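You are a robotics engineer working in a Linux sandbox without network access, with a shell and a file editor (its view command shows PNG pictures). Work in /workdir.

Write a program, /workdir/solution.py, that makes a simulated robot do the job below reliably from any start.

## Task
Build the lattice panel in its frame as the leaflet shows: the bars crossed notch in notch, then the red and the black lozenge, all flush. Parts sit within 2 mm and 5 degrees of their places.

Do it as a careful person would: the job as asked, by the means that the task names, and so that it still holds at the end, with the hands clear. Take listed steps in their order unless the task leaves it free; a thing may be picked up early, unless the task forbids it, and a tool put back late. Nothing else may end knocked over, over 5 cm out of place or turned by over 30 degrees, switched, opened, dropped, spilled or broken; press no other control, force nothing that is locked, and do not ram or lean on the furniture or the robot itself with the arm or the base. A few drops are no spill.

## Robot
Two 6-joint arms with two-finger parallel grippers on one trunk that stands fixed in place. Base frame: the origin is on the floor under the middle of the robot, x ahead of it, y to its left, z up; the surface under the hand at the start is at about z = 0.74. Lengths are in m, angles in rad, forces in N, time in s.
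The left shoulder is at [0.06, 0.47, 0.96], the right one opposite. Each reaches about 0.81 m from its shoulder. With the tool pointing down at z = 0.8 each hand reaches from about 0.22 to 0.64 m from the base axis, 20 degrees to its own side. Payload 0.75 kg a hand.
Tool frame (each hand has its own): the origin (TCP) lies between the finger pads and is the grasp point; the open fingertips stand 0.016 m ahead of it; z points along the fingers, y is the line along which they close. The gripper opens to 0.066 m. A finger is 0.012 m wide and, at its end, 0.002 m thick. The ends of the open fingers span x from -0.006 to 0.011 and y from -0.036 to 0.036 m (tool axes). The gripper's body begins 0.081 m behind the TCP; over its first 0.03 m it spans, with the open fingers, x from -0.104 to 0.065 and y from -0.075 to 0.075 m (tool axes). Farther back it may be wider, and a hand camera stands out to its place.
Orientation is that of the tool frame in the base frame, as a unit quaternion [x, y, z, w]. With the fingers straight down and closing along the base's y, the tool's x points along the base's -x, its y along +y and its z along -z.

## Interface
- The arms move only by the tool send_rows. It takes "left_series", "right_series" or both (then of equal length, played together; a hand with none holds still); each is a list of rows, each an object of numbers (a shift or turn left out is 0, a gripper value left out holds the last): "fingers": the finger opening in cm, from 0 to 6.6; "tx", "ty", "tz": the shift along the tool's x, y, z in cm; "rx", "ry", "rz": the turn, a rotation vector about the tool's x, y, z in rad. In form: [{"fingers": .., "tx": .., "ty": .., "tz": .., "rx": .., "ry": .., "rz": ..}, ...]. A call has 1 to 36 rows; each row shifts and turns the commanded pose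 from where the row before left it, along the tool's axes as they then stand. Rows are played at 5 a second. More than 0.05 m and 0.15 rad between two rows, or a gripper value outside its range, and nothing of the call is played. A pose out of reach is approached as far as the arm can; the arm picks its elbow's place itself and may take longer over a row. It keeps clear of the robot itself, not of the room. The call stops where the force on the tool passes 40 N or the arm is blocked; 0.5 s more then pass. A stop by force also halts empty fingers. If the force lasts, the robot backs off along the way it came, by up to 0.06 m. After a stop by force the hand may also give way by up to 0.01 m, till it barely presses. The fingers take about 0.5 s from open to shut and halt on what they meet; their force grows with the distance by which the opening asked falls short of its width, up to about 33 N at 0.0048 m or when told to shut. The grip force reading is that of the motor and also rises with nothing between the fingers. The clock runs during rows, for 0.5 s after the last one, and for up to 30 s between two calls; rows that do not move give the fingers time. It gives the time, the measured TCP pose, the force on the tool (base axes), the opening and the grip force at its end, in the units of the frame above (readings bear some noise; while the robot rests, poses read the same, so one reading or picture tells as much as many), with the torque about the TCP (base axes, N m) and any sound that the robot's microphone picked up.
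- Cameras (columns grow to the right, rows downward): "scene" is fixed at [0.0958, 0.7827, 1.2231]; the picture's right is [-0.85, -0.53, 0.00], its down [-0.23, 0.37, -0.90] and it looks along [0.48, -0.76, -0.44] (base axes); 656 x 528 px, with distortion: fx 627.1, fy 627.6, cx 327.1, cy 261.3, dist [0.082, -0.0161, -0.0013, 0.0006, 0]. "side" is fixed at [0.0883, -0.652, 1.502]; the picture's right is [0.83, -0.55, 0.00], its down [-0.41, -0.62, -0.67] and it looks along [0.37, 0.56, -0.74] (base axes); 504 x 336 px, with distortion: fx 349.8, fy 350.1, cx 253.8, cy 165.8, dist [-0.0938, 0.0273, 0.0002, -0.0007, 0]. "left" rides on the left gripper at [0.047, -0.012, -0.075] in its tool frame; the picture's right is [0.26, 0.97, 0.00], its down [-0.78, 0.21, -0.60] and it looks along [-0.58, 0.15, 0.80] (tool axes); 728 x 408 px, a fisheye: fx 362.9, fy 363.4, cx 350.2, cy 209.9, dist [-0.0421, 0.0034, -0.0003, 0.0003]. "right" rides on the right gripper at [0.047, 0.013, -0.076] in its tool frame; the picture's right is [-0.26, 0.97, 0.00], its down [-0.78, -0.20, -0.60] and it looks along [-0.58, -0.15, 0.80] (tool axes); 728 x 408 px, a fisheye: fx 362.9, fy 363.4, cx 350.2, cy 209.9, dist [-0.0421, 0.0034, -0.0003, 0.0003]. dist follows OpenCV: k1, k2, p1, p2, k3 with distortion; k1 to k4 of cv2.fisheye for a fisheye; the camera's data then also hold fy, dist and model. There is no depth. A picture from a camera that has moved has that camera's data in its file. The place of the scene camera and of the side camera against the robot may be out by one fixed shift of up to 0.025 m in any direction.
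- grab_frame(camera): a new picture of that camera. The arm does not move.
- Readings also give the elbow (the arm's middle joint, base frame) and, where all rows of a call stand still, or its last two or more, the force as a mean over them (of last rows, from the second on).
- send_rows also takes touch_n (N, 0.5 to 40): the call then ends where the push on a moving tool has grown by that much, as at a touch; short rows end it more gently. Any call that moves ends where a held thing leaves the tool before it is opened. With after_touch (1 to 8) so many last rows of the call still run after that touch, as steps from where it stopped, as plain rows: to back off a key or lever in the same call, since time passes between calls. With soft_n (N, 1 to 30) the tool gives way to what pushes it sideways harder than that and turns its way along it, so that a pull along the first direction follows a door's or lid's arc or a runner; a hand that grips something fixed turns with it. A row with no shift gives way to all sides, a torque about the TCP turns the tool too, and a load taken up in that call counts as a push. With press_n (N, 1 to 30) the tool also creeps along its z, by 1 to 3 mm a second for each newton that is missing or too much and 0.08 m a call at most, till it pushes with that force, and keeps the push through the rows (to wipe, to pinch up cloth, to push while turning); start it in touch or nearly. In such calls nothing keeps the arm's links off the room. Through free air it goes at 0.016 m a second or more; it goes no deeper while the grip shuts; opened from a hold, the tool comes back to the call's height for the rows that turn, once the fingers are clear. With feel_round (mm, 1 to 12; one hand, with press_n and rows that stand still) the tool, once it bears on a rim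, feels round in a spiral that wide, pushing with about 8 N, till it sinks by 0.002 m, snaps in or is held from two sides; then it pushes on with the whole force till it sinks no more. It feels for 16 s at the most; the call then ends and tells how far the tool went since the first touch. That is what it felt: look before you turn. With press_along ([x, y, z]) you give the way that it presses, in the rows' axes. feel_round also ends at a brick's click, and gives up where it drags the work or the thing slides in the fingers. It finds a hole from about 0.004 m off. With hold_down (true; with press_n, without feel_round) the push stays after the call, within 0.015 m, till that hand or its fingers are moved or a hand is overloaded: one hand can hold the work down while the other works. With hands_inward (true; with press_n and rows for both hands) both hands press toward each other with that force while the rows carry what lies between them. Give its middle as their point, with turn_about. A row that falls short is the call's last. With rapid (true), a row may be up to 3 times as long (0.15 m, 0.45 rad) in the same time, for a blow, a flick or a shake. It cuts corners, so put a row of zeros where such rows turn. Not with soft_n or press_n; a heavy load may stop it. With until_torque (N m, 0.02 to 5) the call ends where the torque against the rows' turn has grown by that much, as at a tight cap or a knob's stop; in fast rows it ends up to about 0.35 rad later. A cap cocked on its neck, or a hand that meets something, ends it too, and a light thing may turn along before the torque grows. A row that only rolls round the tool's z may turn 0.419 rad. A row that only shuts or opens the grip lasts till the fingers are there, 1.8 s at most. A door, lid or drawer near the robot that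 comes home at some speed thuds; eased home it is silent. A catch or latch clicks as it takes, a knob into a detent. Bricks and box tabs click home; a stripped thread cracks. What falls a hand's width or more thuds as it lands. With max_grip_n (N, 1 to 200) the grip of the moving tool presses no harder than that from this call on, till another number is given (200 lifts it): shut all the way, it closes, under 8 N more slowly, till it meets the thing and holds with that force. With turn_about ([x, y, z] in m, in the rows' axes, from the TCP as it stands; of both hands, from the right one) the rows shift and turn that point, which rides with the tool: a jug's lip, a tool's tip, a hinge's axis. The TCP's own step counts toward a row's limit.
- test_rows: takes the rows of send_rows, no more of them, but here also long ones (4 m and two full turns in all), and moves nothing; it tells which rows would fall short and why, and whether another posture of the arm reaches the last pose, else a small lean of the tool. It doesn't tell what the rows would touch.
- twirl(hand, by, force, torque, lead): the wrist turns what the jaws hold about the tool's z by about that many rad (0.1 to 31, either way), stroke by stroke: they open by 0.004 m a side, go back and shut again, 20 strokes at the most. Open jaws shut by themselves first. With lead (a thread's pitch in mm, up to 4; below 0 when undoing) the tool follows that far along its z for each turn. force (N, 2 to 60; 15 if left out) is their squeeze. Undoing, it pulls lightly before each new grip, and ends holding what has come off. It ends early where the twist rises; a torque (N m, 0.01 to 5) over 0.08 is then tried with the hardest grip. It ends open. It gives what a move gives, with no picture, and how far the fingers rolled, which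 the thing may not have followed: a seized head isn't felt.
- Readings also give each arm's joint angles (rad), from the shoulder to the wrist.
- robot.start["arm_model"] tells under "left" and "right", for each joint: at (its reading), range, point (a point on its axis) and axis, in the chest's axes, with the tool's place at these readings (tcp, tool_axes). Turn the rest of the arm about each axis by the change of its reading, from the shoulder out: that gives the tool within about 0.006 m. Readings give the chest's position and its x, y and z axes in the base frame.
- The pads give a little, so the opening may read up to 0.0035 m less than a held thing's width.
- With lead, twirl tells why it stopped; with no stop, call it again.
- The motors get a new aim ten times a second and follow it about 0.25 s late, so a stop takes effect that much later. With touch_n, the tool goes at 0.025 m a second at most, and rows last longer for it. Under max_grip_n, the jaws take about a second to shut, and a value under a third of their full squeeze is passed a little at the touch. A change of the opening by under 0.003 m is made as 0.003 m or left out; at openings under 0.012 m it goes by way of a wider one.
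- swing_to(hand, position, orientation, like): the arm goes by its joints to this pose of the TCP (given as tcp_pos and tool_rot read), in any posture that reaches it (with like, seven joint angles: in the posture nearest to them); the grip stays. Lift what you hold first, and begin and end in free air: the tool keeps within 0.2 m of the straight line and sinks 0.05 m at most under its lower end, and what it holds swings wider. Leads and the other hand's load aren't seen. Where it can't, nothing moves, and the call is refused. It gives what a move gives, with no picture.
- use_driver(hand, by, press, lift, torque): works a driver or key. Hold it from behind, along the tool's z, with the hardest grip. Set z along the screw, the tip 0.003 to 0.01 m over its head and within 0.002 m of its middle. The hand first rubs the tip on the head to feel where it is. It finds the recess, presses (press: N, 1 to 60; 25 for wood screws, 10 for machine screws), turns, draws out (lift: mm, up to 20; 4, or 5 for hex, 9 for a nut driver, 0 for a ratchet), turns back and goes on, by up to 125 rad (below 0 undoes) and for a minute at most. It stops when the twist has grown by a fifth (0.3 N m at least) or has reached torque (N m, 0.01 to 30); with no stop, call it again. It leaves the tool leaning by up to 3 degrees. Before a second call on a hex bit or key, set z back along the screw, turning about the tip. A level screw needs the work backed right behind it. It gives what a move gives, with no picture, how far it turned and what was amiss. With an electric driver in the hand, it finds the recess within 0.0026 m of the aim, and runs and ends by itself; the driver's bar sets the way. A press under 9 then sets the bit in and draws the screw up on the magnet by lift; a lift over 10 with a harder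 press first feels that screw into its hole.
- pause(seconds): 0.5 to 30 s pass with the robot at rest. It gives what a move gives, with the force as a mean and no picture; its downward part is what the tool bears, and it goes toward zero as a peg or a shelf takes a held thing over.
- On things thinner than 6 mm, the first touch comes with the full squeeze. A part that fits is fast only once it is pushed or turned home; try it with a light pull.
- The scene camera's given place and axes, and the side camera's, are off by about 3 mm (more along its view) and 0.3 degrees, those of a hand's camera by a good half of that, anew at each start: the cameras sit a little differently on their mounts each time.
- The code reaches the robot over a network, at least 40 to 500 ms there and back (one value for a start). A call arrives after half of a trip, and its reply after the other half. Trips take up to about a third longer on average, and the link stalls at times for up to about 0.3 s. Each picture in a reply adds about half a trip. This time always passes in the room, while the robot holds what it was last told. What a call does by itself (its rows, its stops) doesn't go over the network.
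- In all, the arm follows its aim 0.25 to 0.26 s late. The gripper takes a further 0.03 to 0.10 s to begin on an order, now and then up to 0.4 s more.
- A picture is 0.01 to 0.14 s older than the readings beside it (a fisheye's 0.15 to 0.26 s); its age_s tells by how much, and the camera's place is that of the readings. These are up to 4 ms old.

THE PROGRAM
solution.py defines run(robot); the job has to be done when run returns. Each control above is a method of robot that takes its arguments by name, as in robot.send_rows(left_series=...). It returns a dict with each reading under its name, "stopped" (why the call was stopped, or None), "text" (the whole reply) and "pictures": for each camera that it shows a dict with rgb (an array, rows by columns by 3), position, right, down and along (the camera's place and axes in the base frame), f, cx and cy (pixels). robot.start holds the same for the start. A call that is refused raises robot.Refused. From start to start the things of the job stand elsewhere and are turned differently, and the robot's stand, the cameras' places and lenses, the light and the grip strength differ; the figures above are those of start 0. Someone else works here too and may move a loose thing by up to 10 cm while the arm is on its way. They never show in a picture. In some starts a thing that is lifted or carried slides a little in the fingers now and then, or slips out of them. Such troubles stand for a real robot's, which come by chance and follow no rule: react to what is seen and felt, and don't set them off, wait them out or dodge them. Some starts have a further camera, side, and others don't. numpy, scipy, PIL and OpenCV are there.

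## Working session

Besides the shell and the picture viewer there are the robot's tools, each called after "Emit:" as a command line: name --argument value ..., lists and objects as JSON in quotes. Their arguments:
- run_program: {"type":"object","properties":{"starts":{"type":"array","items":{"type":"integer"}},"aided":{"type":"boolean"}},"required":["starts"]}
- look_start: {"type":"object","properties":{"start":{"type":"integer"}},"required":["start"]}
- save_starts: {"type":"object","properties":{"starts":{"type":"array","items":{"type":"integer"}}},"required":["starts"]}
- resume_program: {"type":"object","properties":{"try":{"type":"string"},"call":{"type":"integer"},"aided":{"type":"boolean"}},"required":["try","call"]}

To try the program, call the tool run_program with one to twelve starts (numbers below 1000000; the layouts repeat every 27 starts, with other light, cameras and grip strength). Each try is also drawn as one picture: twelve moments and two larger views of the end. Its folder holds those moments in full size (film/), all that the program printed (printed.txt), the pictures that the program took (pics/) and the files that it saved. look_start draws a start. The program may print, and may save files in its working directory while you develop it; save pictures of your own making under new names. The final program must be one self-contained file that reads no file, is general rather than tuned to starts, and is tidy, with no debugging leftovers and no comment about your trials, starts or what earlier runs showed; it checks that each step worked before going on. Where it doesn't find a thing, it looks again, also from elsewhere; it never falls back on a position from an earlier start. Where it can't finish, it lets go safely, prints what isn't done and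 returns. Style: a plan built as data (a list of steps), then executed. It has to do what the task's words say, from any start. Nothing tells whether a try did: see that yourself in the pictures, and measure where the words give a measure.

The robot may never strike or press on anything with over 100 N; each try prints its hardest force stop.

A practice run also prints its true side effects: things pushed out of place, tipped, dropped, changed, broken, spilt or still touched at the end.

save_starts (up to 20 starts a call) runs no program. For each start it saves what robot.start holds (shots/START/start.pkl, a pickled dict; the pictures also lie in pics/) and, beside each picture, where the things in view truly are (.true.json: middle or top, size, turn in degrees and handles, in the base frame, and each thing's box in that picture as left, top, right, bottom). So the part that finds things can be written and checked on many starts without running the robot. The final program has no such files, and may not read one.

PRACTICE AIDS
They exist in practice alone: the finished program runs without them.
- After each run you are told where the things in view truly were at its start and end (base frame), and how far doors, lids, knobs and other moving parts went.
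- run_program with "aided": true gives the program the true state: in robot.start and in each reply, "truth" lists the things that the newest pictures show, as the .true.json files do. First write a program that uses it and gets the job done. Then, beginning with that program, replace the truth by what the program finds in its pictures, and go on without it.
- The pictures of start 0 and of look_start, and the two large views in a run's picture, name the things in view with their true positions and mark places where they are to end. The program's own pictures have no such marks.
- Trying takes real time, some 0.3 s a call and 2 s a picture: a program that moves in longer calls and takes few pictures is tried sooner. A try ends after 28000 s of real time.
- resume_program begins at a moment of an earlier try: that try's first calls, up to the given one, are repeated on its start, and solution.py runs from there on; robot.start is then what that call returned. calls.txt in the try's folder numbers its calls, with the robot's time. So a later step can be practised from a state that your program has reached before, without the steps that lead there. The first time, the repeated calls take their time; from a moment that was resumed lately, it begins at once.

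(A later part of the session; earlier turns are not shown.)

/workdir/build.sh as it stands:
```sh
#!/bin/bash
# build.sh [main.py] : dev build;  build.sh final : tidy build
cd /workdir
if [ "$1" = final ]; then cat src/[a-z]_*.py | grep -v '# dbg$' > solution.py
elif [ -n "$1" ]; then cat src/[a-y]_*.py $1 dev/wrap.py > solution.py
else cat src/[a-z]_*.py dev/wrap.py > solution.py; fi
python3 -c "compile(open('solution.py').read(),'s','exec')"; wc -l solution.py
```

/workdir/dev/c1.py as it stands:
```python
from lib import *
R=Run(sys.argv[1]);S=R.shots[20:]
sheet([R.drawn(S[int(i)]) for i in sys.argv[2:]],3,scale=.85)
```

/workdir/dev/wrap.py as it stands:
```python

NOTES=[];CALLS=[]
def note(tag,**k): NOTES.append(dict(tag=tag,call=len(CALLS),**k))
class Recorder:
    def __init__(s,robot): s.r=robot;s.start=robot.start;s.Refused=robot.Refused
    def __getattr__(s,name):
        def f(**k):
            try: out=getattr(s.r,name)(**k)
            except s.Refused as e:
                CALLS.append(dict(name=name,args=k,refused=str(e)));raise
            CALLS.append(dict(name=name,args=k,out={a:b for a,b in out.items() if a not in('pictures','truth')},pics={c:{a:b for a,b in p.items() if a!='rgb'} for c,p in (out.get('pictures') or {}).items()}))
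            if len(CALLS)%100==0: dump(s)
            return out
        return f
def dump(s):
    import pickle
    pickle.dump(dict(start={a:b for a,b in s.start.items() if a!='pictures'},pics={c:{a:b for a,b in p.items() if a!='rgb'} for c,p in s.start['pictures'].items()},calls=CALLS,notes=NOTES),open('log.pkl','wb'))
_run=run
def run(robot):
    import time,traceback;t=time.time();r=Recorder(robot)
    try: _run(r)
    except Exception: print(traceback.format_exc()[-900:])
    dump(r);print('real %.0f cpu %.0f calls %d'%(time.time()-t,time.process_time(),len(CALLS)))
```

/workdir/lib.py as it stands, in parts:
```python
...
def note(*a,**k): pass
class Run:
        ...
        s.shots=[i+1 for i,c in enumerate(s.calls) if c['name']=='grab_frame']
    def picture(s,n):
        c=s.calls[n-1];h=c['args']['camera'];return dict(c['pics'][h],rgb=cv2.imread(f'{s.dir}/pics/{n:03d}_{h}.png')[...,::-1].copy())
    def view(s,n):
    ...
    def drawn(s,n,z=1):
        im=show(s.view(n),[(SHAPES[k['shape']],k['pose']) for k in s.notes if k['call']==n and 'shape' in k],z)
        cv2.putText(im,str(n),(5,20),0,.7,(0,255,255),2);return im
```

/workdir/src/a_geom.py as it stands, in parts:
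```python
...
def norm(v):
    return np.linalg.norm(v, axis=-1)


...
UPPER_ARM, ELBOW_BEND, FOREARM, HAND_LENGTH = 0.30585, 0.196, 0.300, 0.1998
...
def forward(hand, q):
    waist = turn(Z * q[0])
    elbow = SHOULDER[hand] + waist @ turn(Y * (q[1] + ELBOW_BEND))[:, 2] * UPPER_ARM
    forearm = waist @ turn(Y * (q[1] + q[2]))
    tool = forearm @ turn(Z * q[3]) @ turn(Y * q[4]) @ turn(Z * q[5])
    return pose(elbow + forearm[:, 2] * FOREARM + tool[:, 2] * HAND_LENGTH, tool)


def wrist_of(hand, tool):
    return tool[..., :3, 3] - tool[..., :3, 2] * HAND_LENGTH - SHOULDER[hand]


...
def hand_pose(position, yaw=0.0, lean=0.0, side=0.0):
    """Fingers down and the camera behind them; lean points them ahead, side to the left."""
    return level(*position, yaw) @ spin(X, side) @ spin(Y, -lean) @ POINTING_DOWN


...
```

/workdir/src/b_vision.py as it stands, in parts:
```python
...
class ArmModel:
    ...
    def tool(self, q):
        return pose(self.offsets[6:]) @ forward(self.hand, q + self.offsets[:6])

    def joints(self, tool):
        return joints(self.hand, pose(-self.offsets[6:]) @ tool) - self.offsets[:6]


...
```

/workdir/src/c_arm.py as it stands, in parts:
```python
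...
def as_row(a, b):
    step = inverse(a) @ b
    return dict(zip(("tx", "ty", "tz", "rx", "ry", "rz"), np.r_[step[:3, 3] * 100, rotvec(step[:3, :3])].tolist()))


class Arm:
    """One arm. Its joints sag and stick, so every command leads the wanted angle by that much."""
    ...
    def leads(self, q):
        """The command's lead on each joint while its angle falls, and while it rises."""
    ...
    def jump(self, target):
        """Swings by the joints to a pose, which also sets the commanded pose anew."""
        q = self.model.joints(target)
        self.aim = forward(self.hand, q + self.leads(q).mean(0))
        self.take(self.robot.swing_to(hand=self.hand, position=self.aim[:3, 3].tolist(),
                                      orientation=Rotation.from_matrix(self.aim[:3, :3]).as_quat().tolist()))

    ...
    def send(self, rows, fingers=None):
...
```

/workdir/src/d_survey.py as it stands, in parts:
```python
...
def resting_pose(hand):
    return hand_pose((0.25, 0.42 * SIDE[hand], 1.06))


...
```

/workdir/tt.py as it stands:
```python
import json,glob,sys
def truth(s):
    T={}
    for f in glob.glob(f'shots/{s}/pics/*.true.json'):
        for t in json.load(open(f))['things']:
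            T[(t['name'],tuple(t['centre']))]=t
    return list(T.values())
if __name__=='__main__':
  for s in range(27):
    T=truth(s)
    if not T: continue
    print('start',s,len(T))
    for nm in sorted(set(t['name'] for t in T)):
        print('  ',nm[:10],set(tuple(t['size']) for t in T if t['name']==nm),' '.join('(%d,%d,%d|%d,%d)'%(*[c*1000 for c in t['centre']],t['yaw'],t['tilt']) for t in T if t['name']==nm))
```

View /workdir/v/a.png

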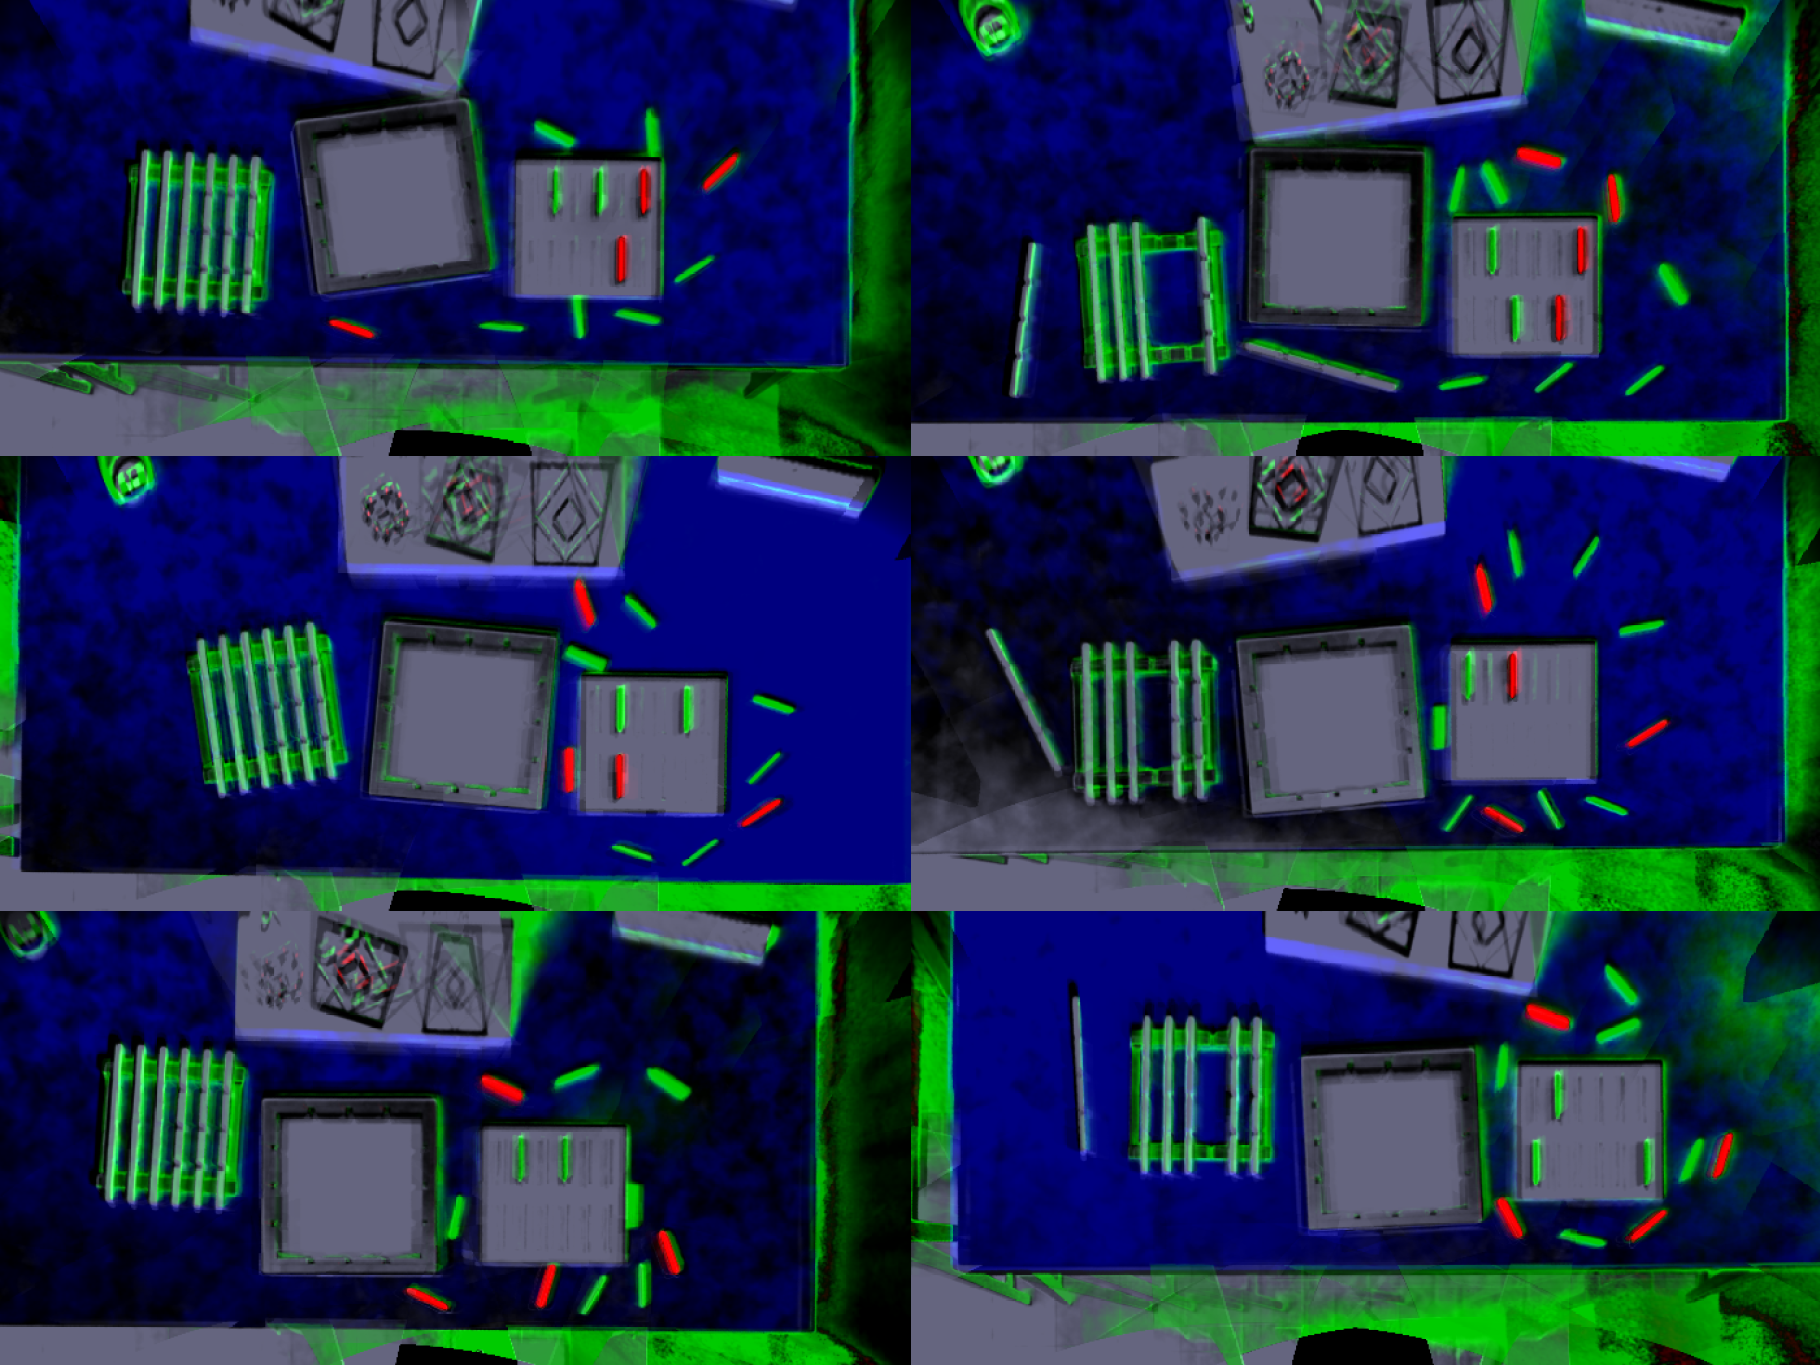

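```bash
cd /workdir; ls runs/009_start22/pics | grep png | tr '\n' ' '; ./r - <<'E'
from lib import *
R=Run('009_start22');print(R.shots)
R=Run('009_start3');print(R.calls[123]['out']['text'][:300])
E
```

```text
000_left.png 000_right.png 000_scene.png 000_side.png 004_left.png 007_left.png 009_left.png 012_left.png 014_left.png 016_left.png 019_left.png 021_left.png 024_left.png 026_left.png 030_right.png 032_right.png 035_right.png 037_right.png 039_right.png 042_right.png 044_right.png 047_right.png 049_right.png 052_right.png 056_left.png 059_left.png 064_left.png 068_left.png 070_left.png 072_left.png 077_left.png 080_left.png 086_left.png 088_left.png 092_left.png 097_left.png 100_left.png 103_left.png 105_left.png 109_left.png 112_left.png 117_left.png 120_left.png 123_left.png 128_left.png 131_left.png 133_left.png 136_left.png 140_left.png 142_left.png 148_left.png 150_left.png 154_left.png 158_left.png 162_left.png 164_left.png 166_left.png 170_left.png 173_left.png 178_left.png 180_left.png 184_left.png 188_left.png 191_left.png 194_left.png 196_left.png 200_left.png 202_left.png 208_left.png 210_left.png 213_left.png 218_left.png 221_left.png 223_left.png 225_left.png 230_left.png 232_left.png 237_left.png [4, 6, 8, 10, 12, 14, 16, 18, 20, 22, 25, 27, 29, 31, 33, 35, 37, 39, 41, 43, 46, 49, 53, 56, 58, 60, 64, 66, 71, 73, 76, 80, 83, 85, 87, 91, 93, 98, 100, 103, 107, 110, 112, 114, 118, 120, 125, 127, 130, 134, 137, 139, 141, 145, 147, 152, 154, 157, 161, 164, 166, 168, 172, 174, 179, 181, 184, 188, 191, 193, 195, 199, 201, 206]
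clock: 217.6
left_tcp_pos: [0.5544, 0.119, 0.8225]
left_tool_rot: [0.697, 0.711, -0.09, 0.028]
left_wrist_force: [4.0, -1.7, -1.2]
left_torque: [-0.04, -0.05, -0.01]
left_grip_width: 0.0658
left_grip_force: 0.1
left_joint angles: [0.555, 1.225, 0.0, 0.3, 0.187, 1.599, -0.99]
left_elbow: [0.3169, 0.3
```

```bash
cd /workdir; python3 - <<'E'
s=open('lib.py').read()
s=s.replace("rgb=cv2.imread(f'{s.dir}/pics/{n:03d}_{h}.png')","rgb=cv2.imread(s.files[s.shots.index(n)])")
s=s.replace("    def picture(s,n):","        s.files=sorted([f for f in glob.glob(s.dir+'/pics/*.png') if '/000_' not in f],key=lambda f:int(os.path.basename(f).split('_')[0]))\n    def picture(s,n):")
open('lib.py','w').write(s)
E
rm v/a.png; ./r dev/c1.py 009_start22 0 1 3 5 7 8 36 37 39 41 43 44
```

```text
(no output)
```

View /workdir/v/a.png

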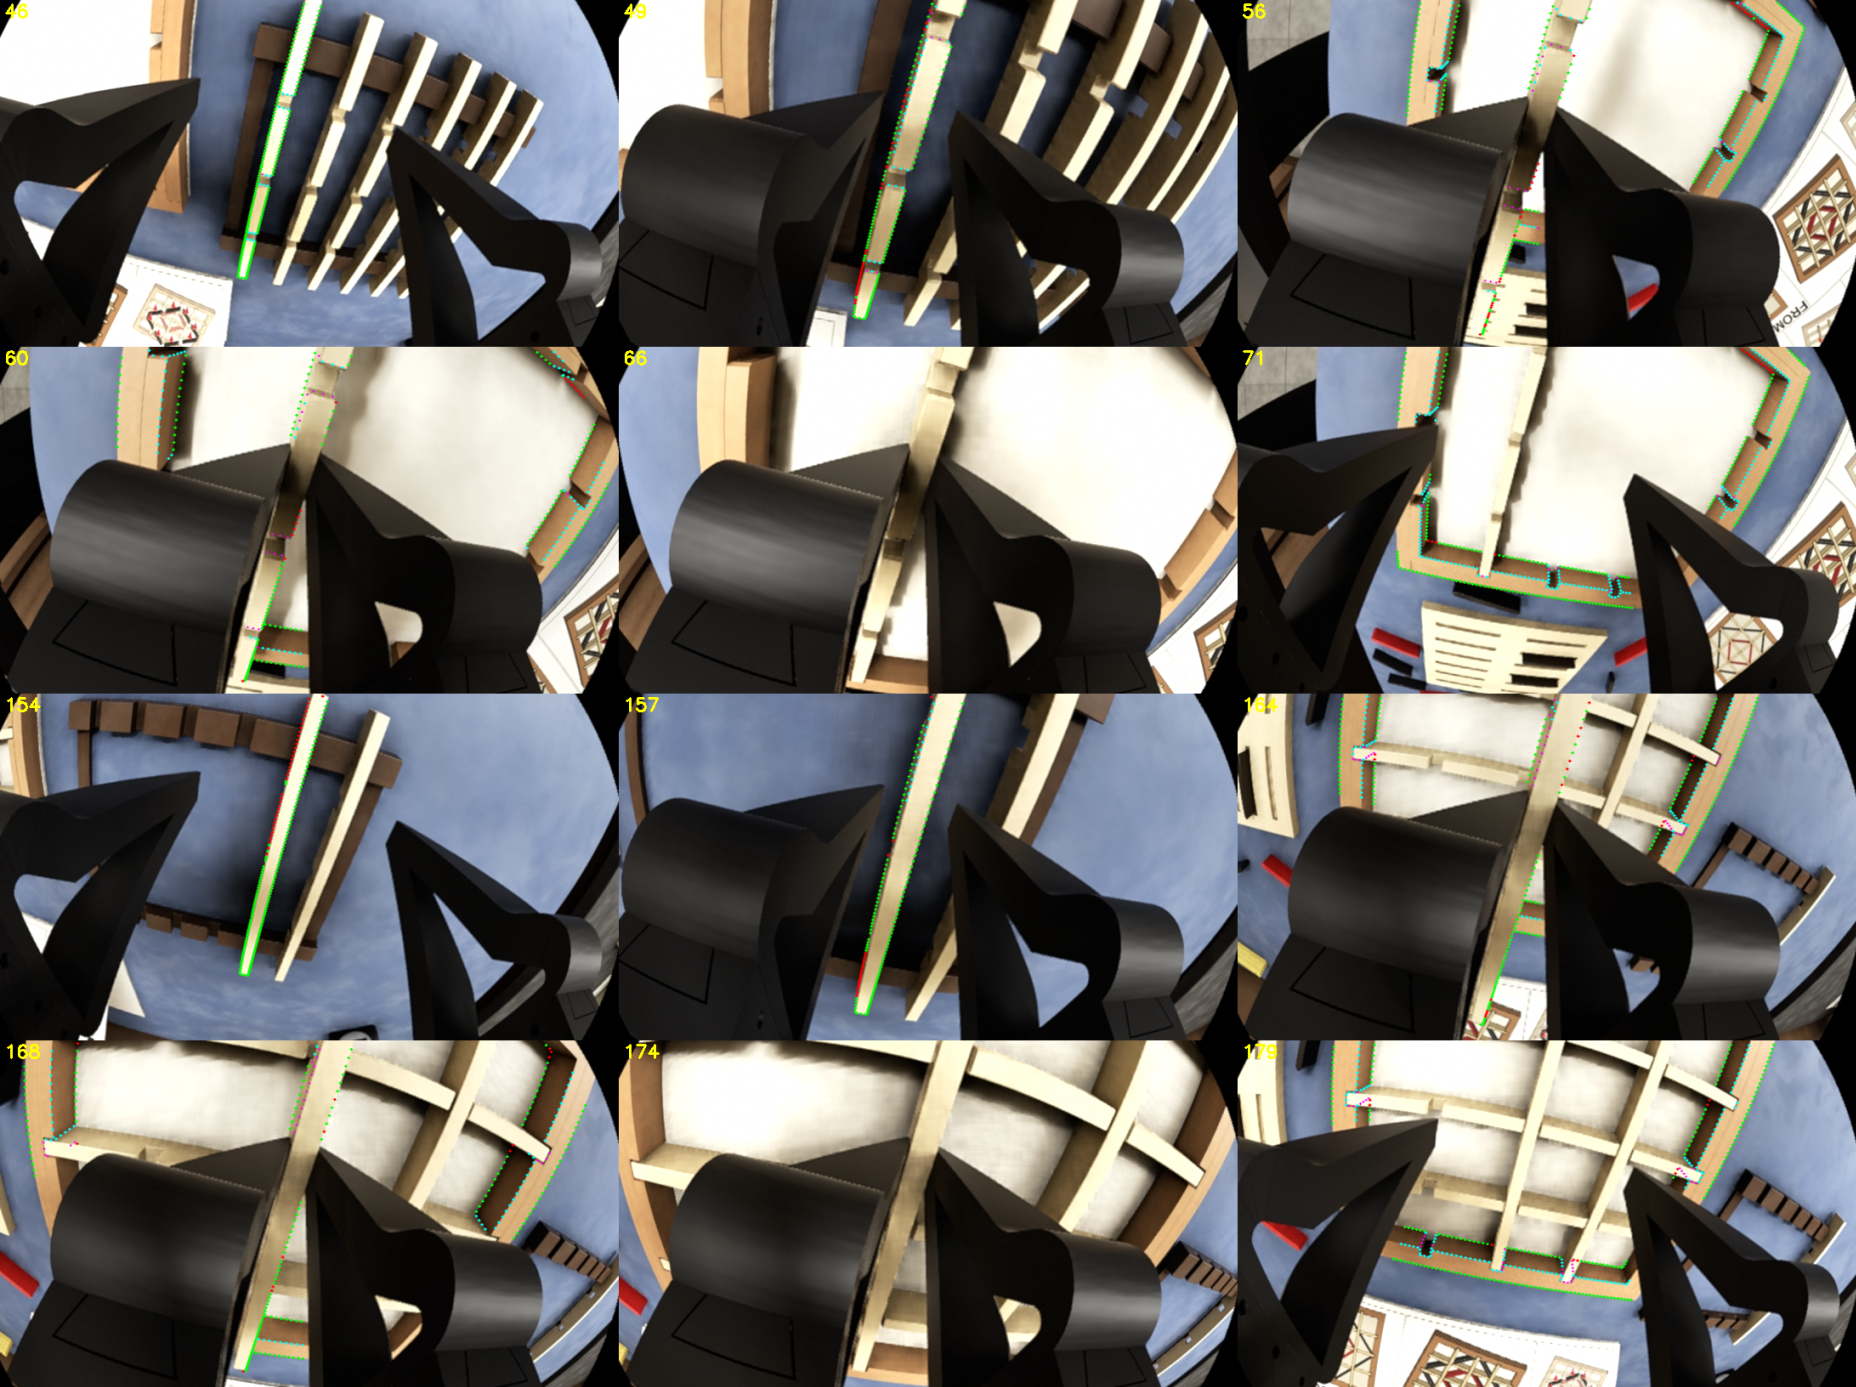

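```bash
cd /workdir; cat > dev/c2.py <<'E'
from lib import *
rows=[]
for n,pat in enumerate(sys.argv[1:]):
    R=Run(pat);bad=False
    for k in R.notes:
        if k['tag']!='follow': continue
        if R.calls[k['call']-1]['out']['stopped'] or norm(k['tool'][:3,3]-k['target'][:3,3])>.02: break
        if not k['free'] or k['target'][2,3]<.78: continue
        h=k['hand'];out=norm(wrist_of(h,forward(h,k['got']))[:2])
        rows.append(np.r_[n,out,(k['wanted']-k['first'])*1e3,(k['wanted']-k['before'])*1e3,k['lead']*1e3,(k['got']-k['wanted'])*1e3,k['edges'].ravel()*1e3,k['n'],(k['tool'][:3,3]-k['target'][:3,3])*1e3])
D=np.array(rows);print(len(D),'pos rms',D[:,-3:].std(0))
for j in range(6):
    tot,last,lead,err,lo,hi=D[:,2+j],D[:,8+j],D[:,14+j],D[:,20+j],D[:,26+j],D[:,32+j]
    for sg,edge in((-1,lo),(1,hi)):
        at=(abs(lead-edge)<.1)&(last*sg>0);o='j%d %+d:'%(j,sg)
        for a,b in((0,4),(4,15),(15,60),(60,9999)):
            m=at&(abs(tot)>=a)&(abs(tot)<b);o+='  [%d..] n%2d over %5.1f+-%.1f'%(a,m.sum(),(err[m]*sg).mean() if m.any() else 0,err[m].std() if m.any() else 0)
        m=at&(abs(tot)>4);print(o,' slope/out %.0f'%np.polyfit(D[m,1],err[m]*sg,1)[0],'runs',np.array([(err*sg)[m&(D[:,0]==n)].mean() for n in range(len(sys.argv)-1)]))
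E
./r dev/c2.py 009_start22 009_start20 009_start3 2>/dev/null
```

```text
232 pos rms [1.66 1.22 2.09]
j0 -1:  [0..] n37 over   0.6+-1.9  [4..] n13 over   0.1+-2.2  [15..] n10 over   0.7+-2.3  [60..] n38 over   1.4+-2.9  slope/out -3 runs [0.83 0.84 1.62]
j0 +1:  [0..] n23 over   0.4+-1.8  [4..] n11 over   1.6+-2.1  [15..] n 9 over   1.8+-1.2  [60..] n41 over   1.0+-2.9  slope/out 1 runs [ 0.84 -0.13  2.82]
j1 -1:  [0..] n 4 over  -2.6+-1.9  [4..] n 9 over  -3.7+-4.5  [15..] n17 over  -3.0+-9.0  [60..] n62 over   0.2+-5.6  slope/out -33 runs [-2.9   2.04 -0.96]
j1 +1:  [0..] n 9 over   2.4+-3.1  [4..] n17 over   0.9+-3.4  [15..] n30 over   1.1+-4.5  [60..] n72 over  -0.9+-5.4  slope/out 33 runs [ 1.5  -1.89 -0.33]
j2 -1:  [0..] n 6 over   4.9+-4.5  [4..] n32 over   8.1+-5.6  [15..] n21 over   9.3+-14.4  [60..] n64 over   5.7+-10.1  slope/out 16 runs [ 7.49  3.88 10.42]
j2 +1:  [0..] n 7 over   5.8+-3.8  [4..] n38 over   3.5+-5.4  [15..] n20 over   4.0+-8.2  [60..] n38 over   4.2+-6.6  slope/out -11 runs [1.5  6.82 4.26]
j3 -1:  [0..] n41 over   2.0+-2.6  [4..] n27 over   1.4+-3.3  [15..] n16 over   2.9+-3.0  [60..] n18 over   2.6+-2.2  slope/out -3 runs [1.55 2.54 2.56]
j3 +1:  [0..] n42 over   3.8+-2.7  [4..] n30 over   2.8+-3.4  [15..] n10 over   3.6+-0.9  [60..] n19 over   2.5+-1.6  slope/out -3 runs [2.32 2.94 3.3 ]
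j4 -1:  [0..] n 7 over   2.9+-2.6  [4..] n17 over   1.8+-5.4  [15..] n26 over   2.7+-5.7  [60..] n55 over   2.5+-4.2  slope/out -7 runs [1.96 2.93 2.53]
j4 +1:  [0..] n13 over   3.2+-4.9  [4..] n12 over   4.1+-5.5  [15..] n13 over   1.7+-4.2  [60..] n82 over   2.0+-6.6  slope/out 5 runs [2.48 0.51 3.92]
j5 -1:  [0..] n33 over   2.9+-3.3  [4..] n30 over   1.5+-4.4  [15..] n13 over   2.6+-5.8  [60..] n44 over   1.7+-4.2  slope/out -2 runs [1.57 2.   1.7 ]
j5 +1:  [0..] n29 over   4.3+-4.3  [4..] n17 over   2.3+-4.3  [15..] n 8 over   5.2+-4.2  [60..] n42 over   2.9+-3.6  slope/out -8 runs [3.84 2.87 2.18]
```

```bash
cd /workdir; cat > dev/c3.py <<'E'
from lib import *
rows=[]
for n,pat in enumerate(sys.argv[1:]):
    R=Run(pat)
    for k in R.notes:
        if k['tag']!='follow': continue
        if R.calls[k['call']-1]['out']['stopped'] or norm(k['tool'][:3,3]-k['target'][:3,3])>.02: break
        if not k['free'] or k['target'][2,3]<.78: continue
        h=k['hand'];q=k['got'];z=forward(h,q)[:3,2]
        dr=[np.cross(a,z)[2] for a in (forward(h,q*(1,1,1,0,0,0))[:3,2],forward(h,q*(1,1,1,1,0,0))[:3,1])]
        rows.append(np.r_[n,np.sin(q[1]+ELBOW_BEND),np.sin(q[1]+q[2]),z[:2]@[np.cos(q[0]),np.sin(q[0])],dr,(k['got']-k['first'])*1e3,(k['wanted']-k['before'])*1e3,(k['lead']+k['wanted']-k['got'])*1e3,k['n'],norm(k['target'][:3,3]-R.models[h].tool(k['first'])[:3,3])])
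D=np.array(rows);print(len(D))
for j,cols in enumerate(([],[1,2,3],[2,3],[4],[5],[])):
    tot,last,off=D[:,6+j],D[:,12+j],D[:,18+j]
    for sg in(-1,1):
        m=(last*sg>0)&(tot*sg>2);A=np.c_[np.ones(m.sum()),D[m][:,cols]];c=np.linalg.lstsq(A,off[m],rcond=None)[0];r=off[m]-A@c;d=D[m,-1]
        print(j,sg,m.sum(),c,'rms %.1f'%r.std(),'by size',' '.join('%.1f+-%.1f'%(r[(d>=a)&(d<b)].mean(),r[(d>=a)&(d<b)].std()) for a,b in((0,.006),(.006,.03),(.03,.08),(.08,9))),'runs',np.array([r[D[m,0]==n].mean() for n in range(len(sys.argv)-1)]))
E
./r dev/c3.py 009_start22 009_start20 009_start3 2>/dev/null
```

```text
232
0 -1 80 [-2.16] rms 2.4 by size -0.4+-1.2 0.0+-1.8 0.7+-1.2 -0.1+-2.9 runs [ 0.03 -0.14  0.17]
0 1 72 [2.15] rms 2.5 by size 0.2+-2.3 -0.2+-1.2 -0.4+-1.6 0.1+-2.7 runs [ 0.36  1.03 -1.46]
1 -1 86 [-12.76 -25.55  -5.8   26.66] rms 5.0 by size 1.7+-2.2 5.5+-0.0 -0.7+-5.6 0.7+-4.2 runs [-0.92  1.59 -0.65]
1 1 118 [ 10.71 -10.33 -12.16   8.42] rms 4.1 by size 0.1+-3.1 -0.6+-3.4 2.1+-3.5 -0.4+-4.7 runs [-1.21  1.24 -0.18]
2 -1 114 [-12.93   0.94  -8.78] rms 10.2 by size -0.7+-4.5 -2.6+-4.6 1.1+-11.6 -0.6+-10.1 runs [ 0.03 -2.66  3.62]
2 1 100 [  1.94  -2.42 -24.82] rms 6.0 by size 0.4+-5.3 -0.7+-6.5 0.1+-4.9 0.2+-6.7 runs [ 1.42 -1.72  0.11]
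3 -1 90 [-2.14  3.28] rms 2.4 by size -0.9+-2.5 -0.3+-1.8 -0.8+-3.0 0.9+-2.0 runs [-0.11  0.34 -0.22]
3 1 102 [ 0.94 16.45] rms 2.5 by size 0.2+-2.3 -1.3+-3.0 0.3+-2.6 0.1+-2.4 runs [ 0.06  0.08 -0.21]
4 -1 103 [-3.26 15.93] rms 4.6 by size -0.2+-4.0 0.3+-5.7 0.4+-4.2 -0.4+-4.1 runs [-0.26  0.37 -0.16]
4 1 102 [  3.64 -29.41] rms 6.0 by size -0.2+-4.0 -0.9+-3.4 0.4+-6.3 -0.3+-6.4 runs [ 0.4   0.75 -1.83]
5 -1 113 [-3.19] rms 4.3 by size 0.9+-3.5 0.2+-4.5 0.8+-3.2 -1.0+-4.8 runs [-0.27  0.28  0.01]
5 1 92 [1.67] rms 3.9 by size -0.5+-3.6 2.2+-4.4 -0.9+-3.6 0.1+-3.8 runs [-0.97  0.38  0.98]
```

```bash
cd /workdir
cat > dev/x2.py <<'E'
def run(robot):
    rng=np.random.default_rng(1);a=Arm(robot,'left');Arm(robot,'right').jump(resting_pose('right'))
    half=np.array([2.2,12,6,1.6,3.5,2.5])*1e-3
    for P in (hand_pose((.44,.08,.84),-.8,.15),hand_pose((.42,.33,.84),0,0)):
        a.jump(P);q0=joints('left',P);mid=a.leads(q0).mean(0)
        def go(qs,tag,**k):
            rows=[];first=a.q;lead0=joints('left',a.aim)-a.q
            for q in qs:
                M=forward('left',q);rows.append(as_row(a.aim,M));a.aim=M
            a.send(rows+[{}]);note(tag,first=first,lead0=lead0,cmd=qs[-1],got=a.q,mid=mid,**k)
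        for rep in range(14):
            for size in (4,10,25):
                s=np.where(rng.random(6)<.8,np.sign(q0-a.q),-np.sign(q0-a.q));go([a.q+s*(size*1e-3+half)+mid],'step',size=size,s=s)
            t=q0+rng.normal(size=6)*.003
            go([t+mid+(half+.009*k/4)*(-1)**k*(k>0) for k in (4,3,2,1,0)],'dither',t=t)
E
./build.sh dev/x2.py
```

```text
730 solution.py
```

Emit:
run_program --starts '[6,11]' --aided true

```text
start 6: the program ran to its end; ended at 111 s after 83 calls; force stops 0; side effects: none; picture: runs/010_start6/film.png
truly, at the start (base frame, m): 
truly, at the end (base frame, m): 
le "solution.py", line 707, in run
    go([t+mid+(half+.009*k/4)*(-1)**k*(k>0) for k in (4,3,2,1,0)],'dither',t=t)
    ~~^^^^^^^^^^^^^^^^^^^^^^^^^^^^^^^^^^^^^^^^^^^^^^^^^^^^^^^^^^^^^^^^^^^^^^^^^
  File "solution.py", line 702, in go
    a.send(rows+[{}]);note(tag,first=first,lead0=lead0,cmd=qs[-1],got=a.q,mid=mid,**k)
    ~~~~~~^^^^^^^^^^^
  File "solution.py", line 639, in send
    self.take(self.robot.send_rows(**{self.hand + "_series": rows[k:k + 36]}))
              ~~~~~~~~~~~~~~~~~~~~^^^^^^^^^^^^^^^^^^^^^^^^^^^^^^^^^^^^^^^^^^^
  File "solution.py", line 715, in f
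    try: out=getattr(s.r,name)(**k)
             ~~~~~~~~~~~~~~~~~^^^^^
    return self._answer()
           ~~~~~~~~~~~~^^
Refused: row 1 steps farther than a row can; nothing moved

real 148 cpu 1 calls 83

start 11: the program ran to its end; ended at 21 s after 17 calls; force stops 0; side effects: none; picture: runs/010_start11/film.png
truly, at the start (base frame, m): 
truly, at the end (base frame, m): 
q),-np.sign(q0-a.q));go([a.q+s*(size*1e-3+half)+mid],'step',size=size,s=s)
                                                                  ~~^^^^^^^^^^^^^^^^^^^^^^^^^^^^^^^^^^^^^^^^^^^^^^^^^^^
  File "solution.py", line 702, in go
    a.send(rows+[{}]);note(tag,first=first,lead0=lead0,cmd=qs[-1],got=a.q,mid=mid,**k)
    ~~~~~~^^^^^^^^^^^
  File "solution.py", line 639, in send
    self.take(self.robot.send_rows(**{self.hand + "_series": rows[k:k + 36]}))
              ~~~~~~~~~~~~~~~~~~~~^^^^^^^^^^^^^^^^^^^^^^^^^^^^^^^^^^^^^^^^^^^
  File "solution.py", line 715, in f
    try: out=getattr(s.r,name)(**k)
             ~~~~~~~~~~~~~~~~~^^^^^
    return self._answer()
           ~~~~~~~~~~~~^^
Refused: row 1 steps farther than a row can; nothing moved

real 27 cpu 0 calls 17
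```

```bash
cd /workdir; cat > dev/c4.py <<'E'
from lib import *
np.set_printoptions(precision=1)
for pat in sys.argv[1:]:
    R=Run(pat);N=[n for n in R.notes if n['tag'] in('step','dither')]
    for part in (N[:56],N[56:]):
        for size in (4,10,25):
            S=[n for n in part if n.get('size')==size];off=np.array([n['cmd']-n['got']-n['mid'] for n in S])*1e3;s=np.array([n['s'] for n in S])
            print(size,' | '.join('%5.1f(%.1f) %5.1f(%.1f)'%(off[s[:,j]<0,j].mean(),off[s[:,j]<0,j].std(),off[s[:,j]>0,j].mean(),off[s[:,j]>0,j].std()) for j in range(6)))
        off=np.array([n['cmd']-n['got']-n['mid'] for n in part if n['tag']=='dither'])*1e3;print('dither',off.mean(0),off.std(0))
E
./r dev/c4.py '010_start6' '010_start11' 2>&1 | tail -20
```

```text
4  -3.0(1.2)   2.5(1.3) | -15.7(1.1)  14.9(1.1) |  -1.4(4.7)   6.2(4.1) |  -3.3(2.0)   3.2(2.2) |  -5.3(3.7)   3.0(2.7) |  -3.7(0.4)   2.1(2.2)
10  -1.3(1.1)   0.9(0.7) | -15.9(1.8)  16.8(1.9) |  -4.7(2.8)   6.1(4.9) |  -3.2(3.4)   0.4(2.7) |  -5.0(3.0)   2.9(3.7) |  -0.2(3.3)   3.8(2.7)
25   0.5(1.2)   0.4(1.1) | -15.0(1.6)  16.0(1.9) |  -2.6(2.6)   5.8(2.3) |  -4.9(1.2)   1.7(2.4) |  -6.4(2.4)   4.1(4.5) |  -3.6(1.0)   3.3(2.7)
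dither [ 0.2 -0.4  1.   0.1  0.1  0.7] [1.  7.9 3.5 1.6 2.6 2.9]
4  -5.4(1.0)   1.6(1.3) | -11.3(2.2)  14.4(1.2) |  -5.3(2.1)   8.7(0.8) |  -1.6(1.2)   5.6(1.4) |  -2.8(2.2)  -1.3(2.0) |  -4.0(3.0)  -0.0(0.3)
10  -3.8(0.8)   0.7(0.7) |  -9.6(1.4)  14.6(0.0) |  -6.6(2.1)   6.8(3.3) |  -2.2(1.8)   1.0(1.4) |  -3.4(2.1)   6.0(2.6) |  -1.0(0.8)   1.9(1.4)
25  -1.3(0.7)   2.8(1.1) | -10.5(1.1)  16.8(1.7) |  -2.9(1.8)   5.7(3.6) |  -5.1(1.2)  -0.6(2.4) |  -4.9(1.4)   3.5(2.7) |   0.4(1.8)   1.7(1.5)
dither [ 0.4 -0.1  2.  -1.1 -0.4  0.4] [1.5 3.7 3.2 1.9 1.2 2.4]
4  -2.4(1.5)   1.0(0.0) | -16.0(1.5)   nan(nan) |  -2.5(0.0)   4.8(3.4) |  -4.3(0.0)   1.0(1.6) |  -0.7(3.8)  -0.8(3.3) |  -3.0(0.0)   5.1(0.2)
10  -2.3(1.4)   3.0(0.0) | -18.5(0.0)  13.8(3.1) |  -0.4(0.0)   7.2(5.6) |  -3.5(0.0)   1.8(3.2) |  -5.5(4.4)   1.3(4.6) |  -2.1(1.8)   1.5(1.8)
25   0.0(0.0)  -0.2(0.5) | -17.0(0.0)  16.5(0.3) |  -9.4(1.0)   6.9(0.0) |  -5.1(0.5)   5.5(0.0) |   0.4(0.0)   8.7(1.3) |  -2.8(0.0)   0.5(0.8)
dither [ 0.2 -2.2  1.   0.5  5.  -0.5] [0.1 6.8 1.7 0.6 2.  1.4]
Traceback (most recent call last):
  File "/workdir/dev/c4.py", line 8, in <module>
    print(size,' | '.join('%5.1f(%.1f) %5.1f(%.1f)'%(off[s[:,j]<0,j].mean(),off[s[:,j]<0,j].std(),off[s[:,j]>0,j].mean(),off[s[:,j]>0,j].std()) for j in range(6)))
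               ~~~~~~~~~~^^^^^^^^^^^^^^^^^^^^^^^^^^^^^^^^^^^^^^^^^^^^^^^^^^^^^^^^^^^^^^^^^^^^^^^^^^^^^^^^^^^^^^^^^^^^^^^^^^^^^^^^^^^^^^^^^^^^^^^^^^^^^^^^^^^^^^^^^
  File "/workdir/dev/c4.py", line 8, in <genexpr>
    print(size,' | '.join('%5.1f(%.1f) %5.1f(%.1f)'%(off[s[:,j]<0,j].mean(),off[s[:,j]<0,j].std(),off[s[:,j]>0,j].mean(),off[s[:,j]>0,j].std()) for j in range(6)))
                                                         ~^^^^^
IndexError: too many indices for array: array is 1-dimensional, but 2 were indexed
```

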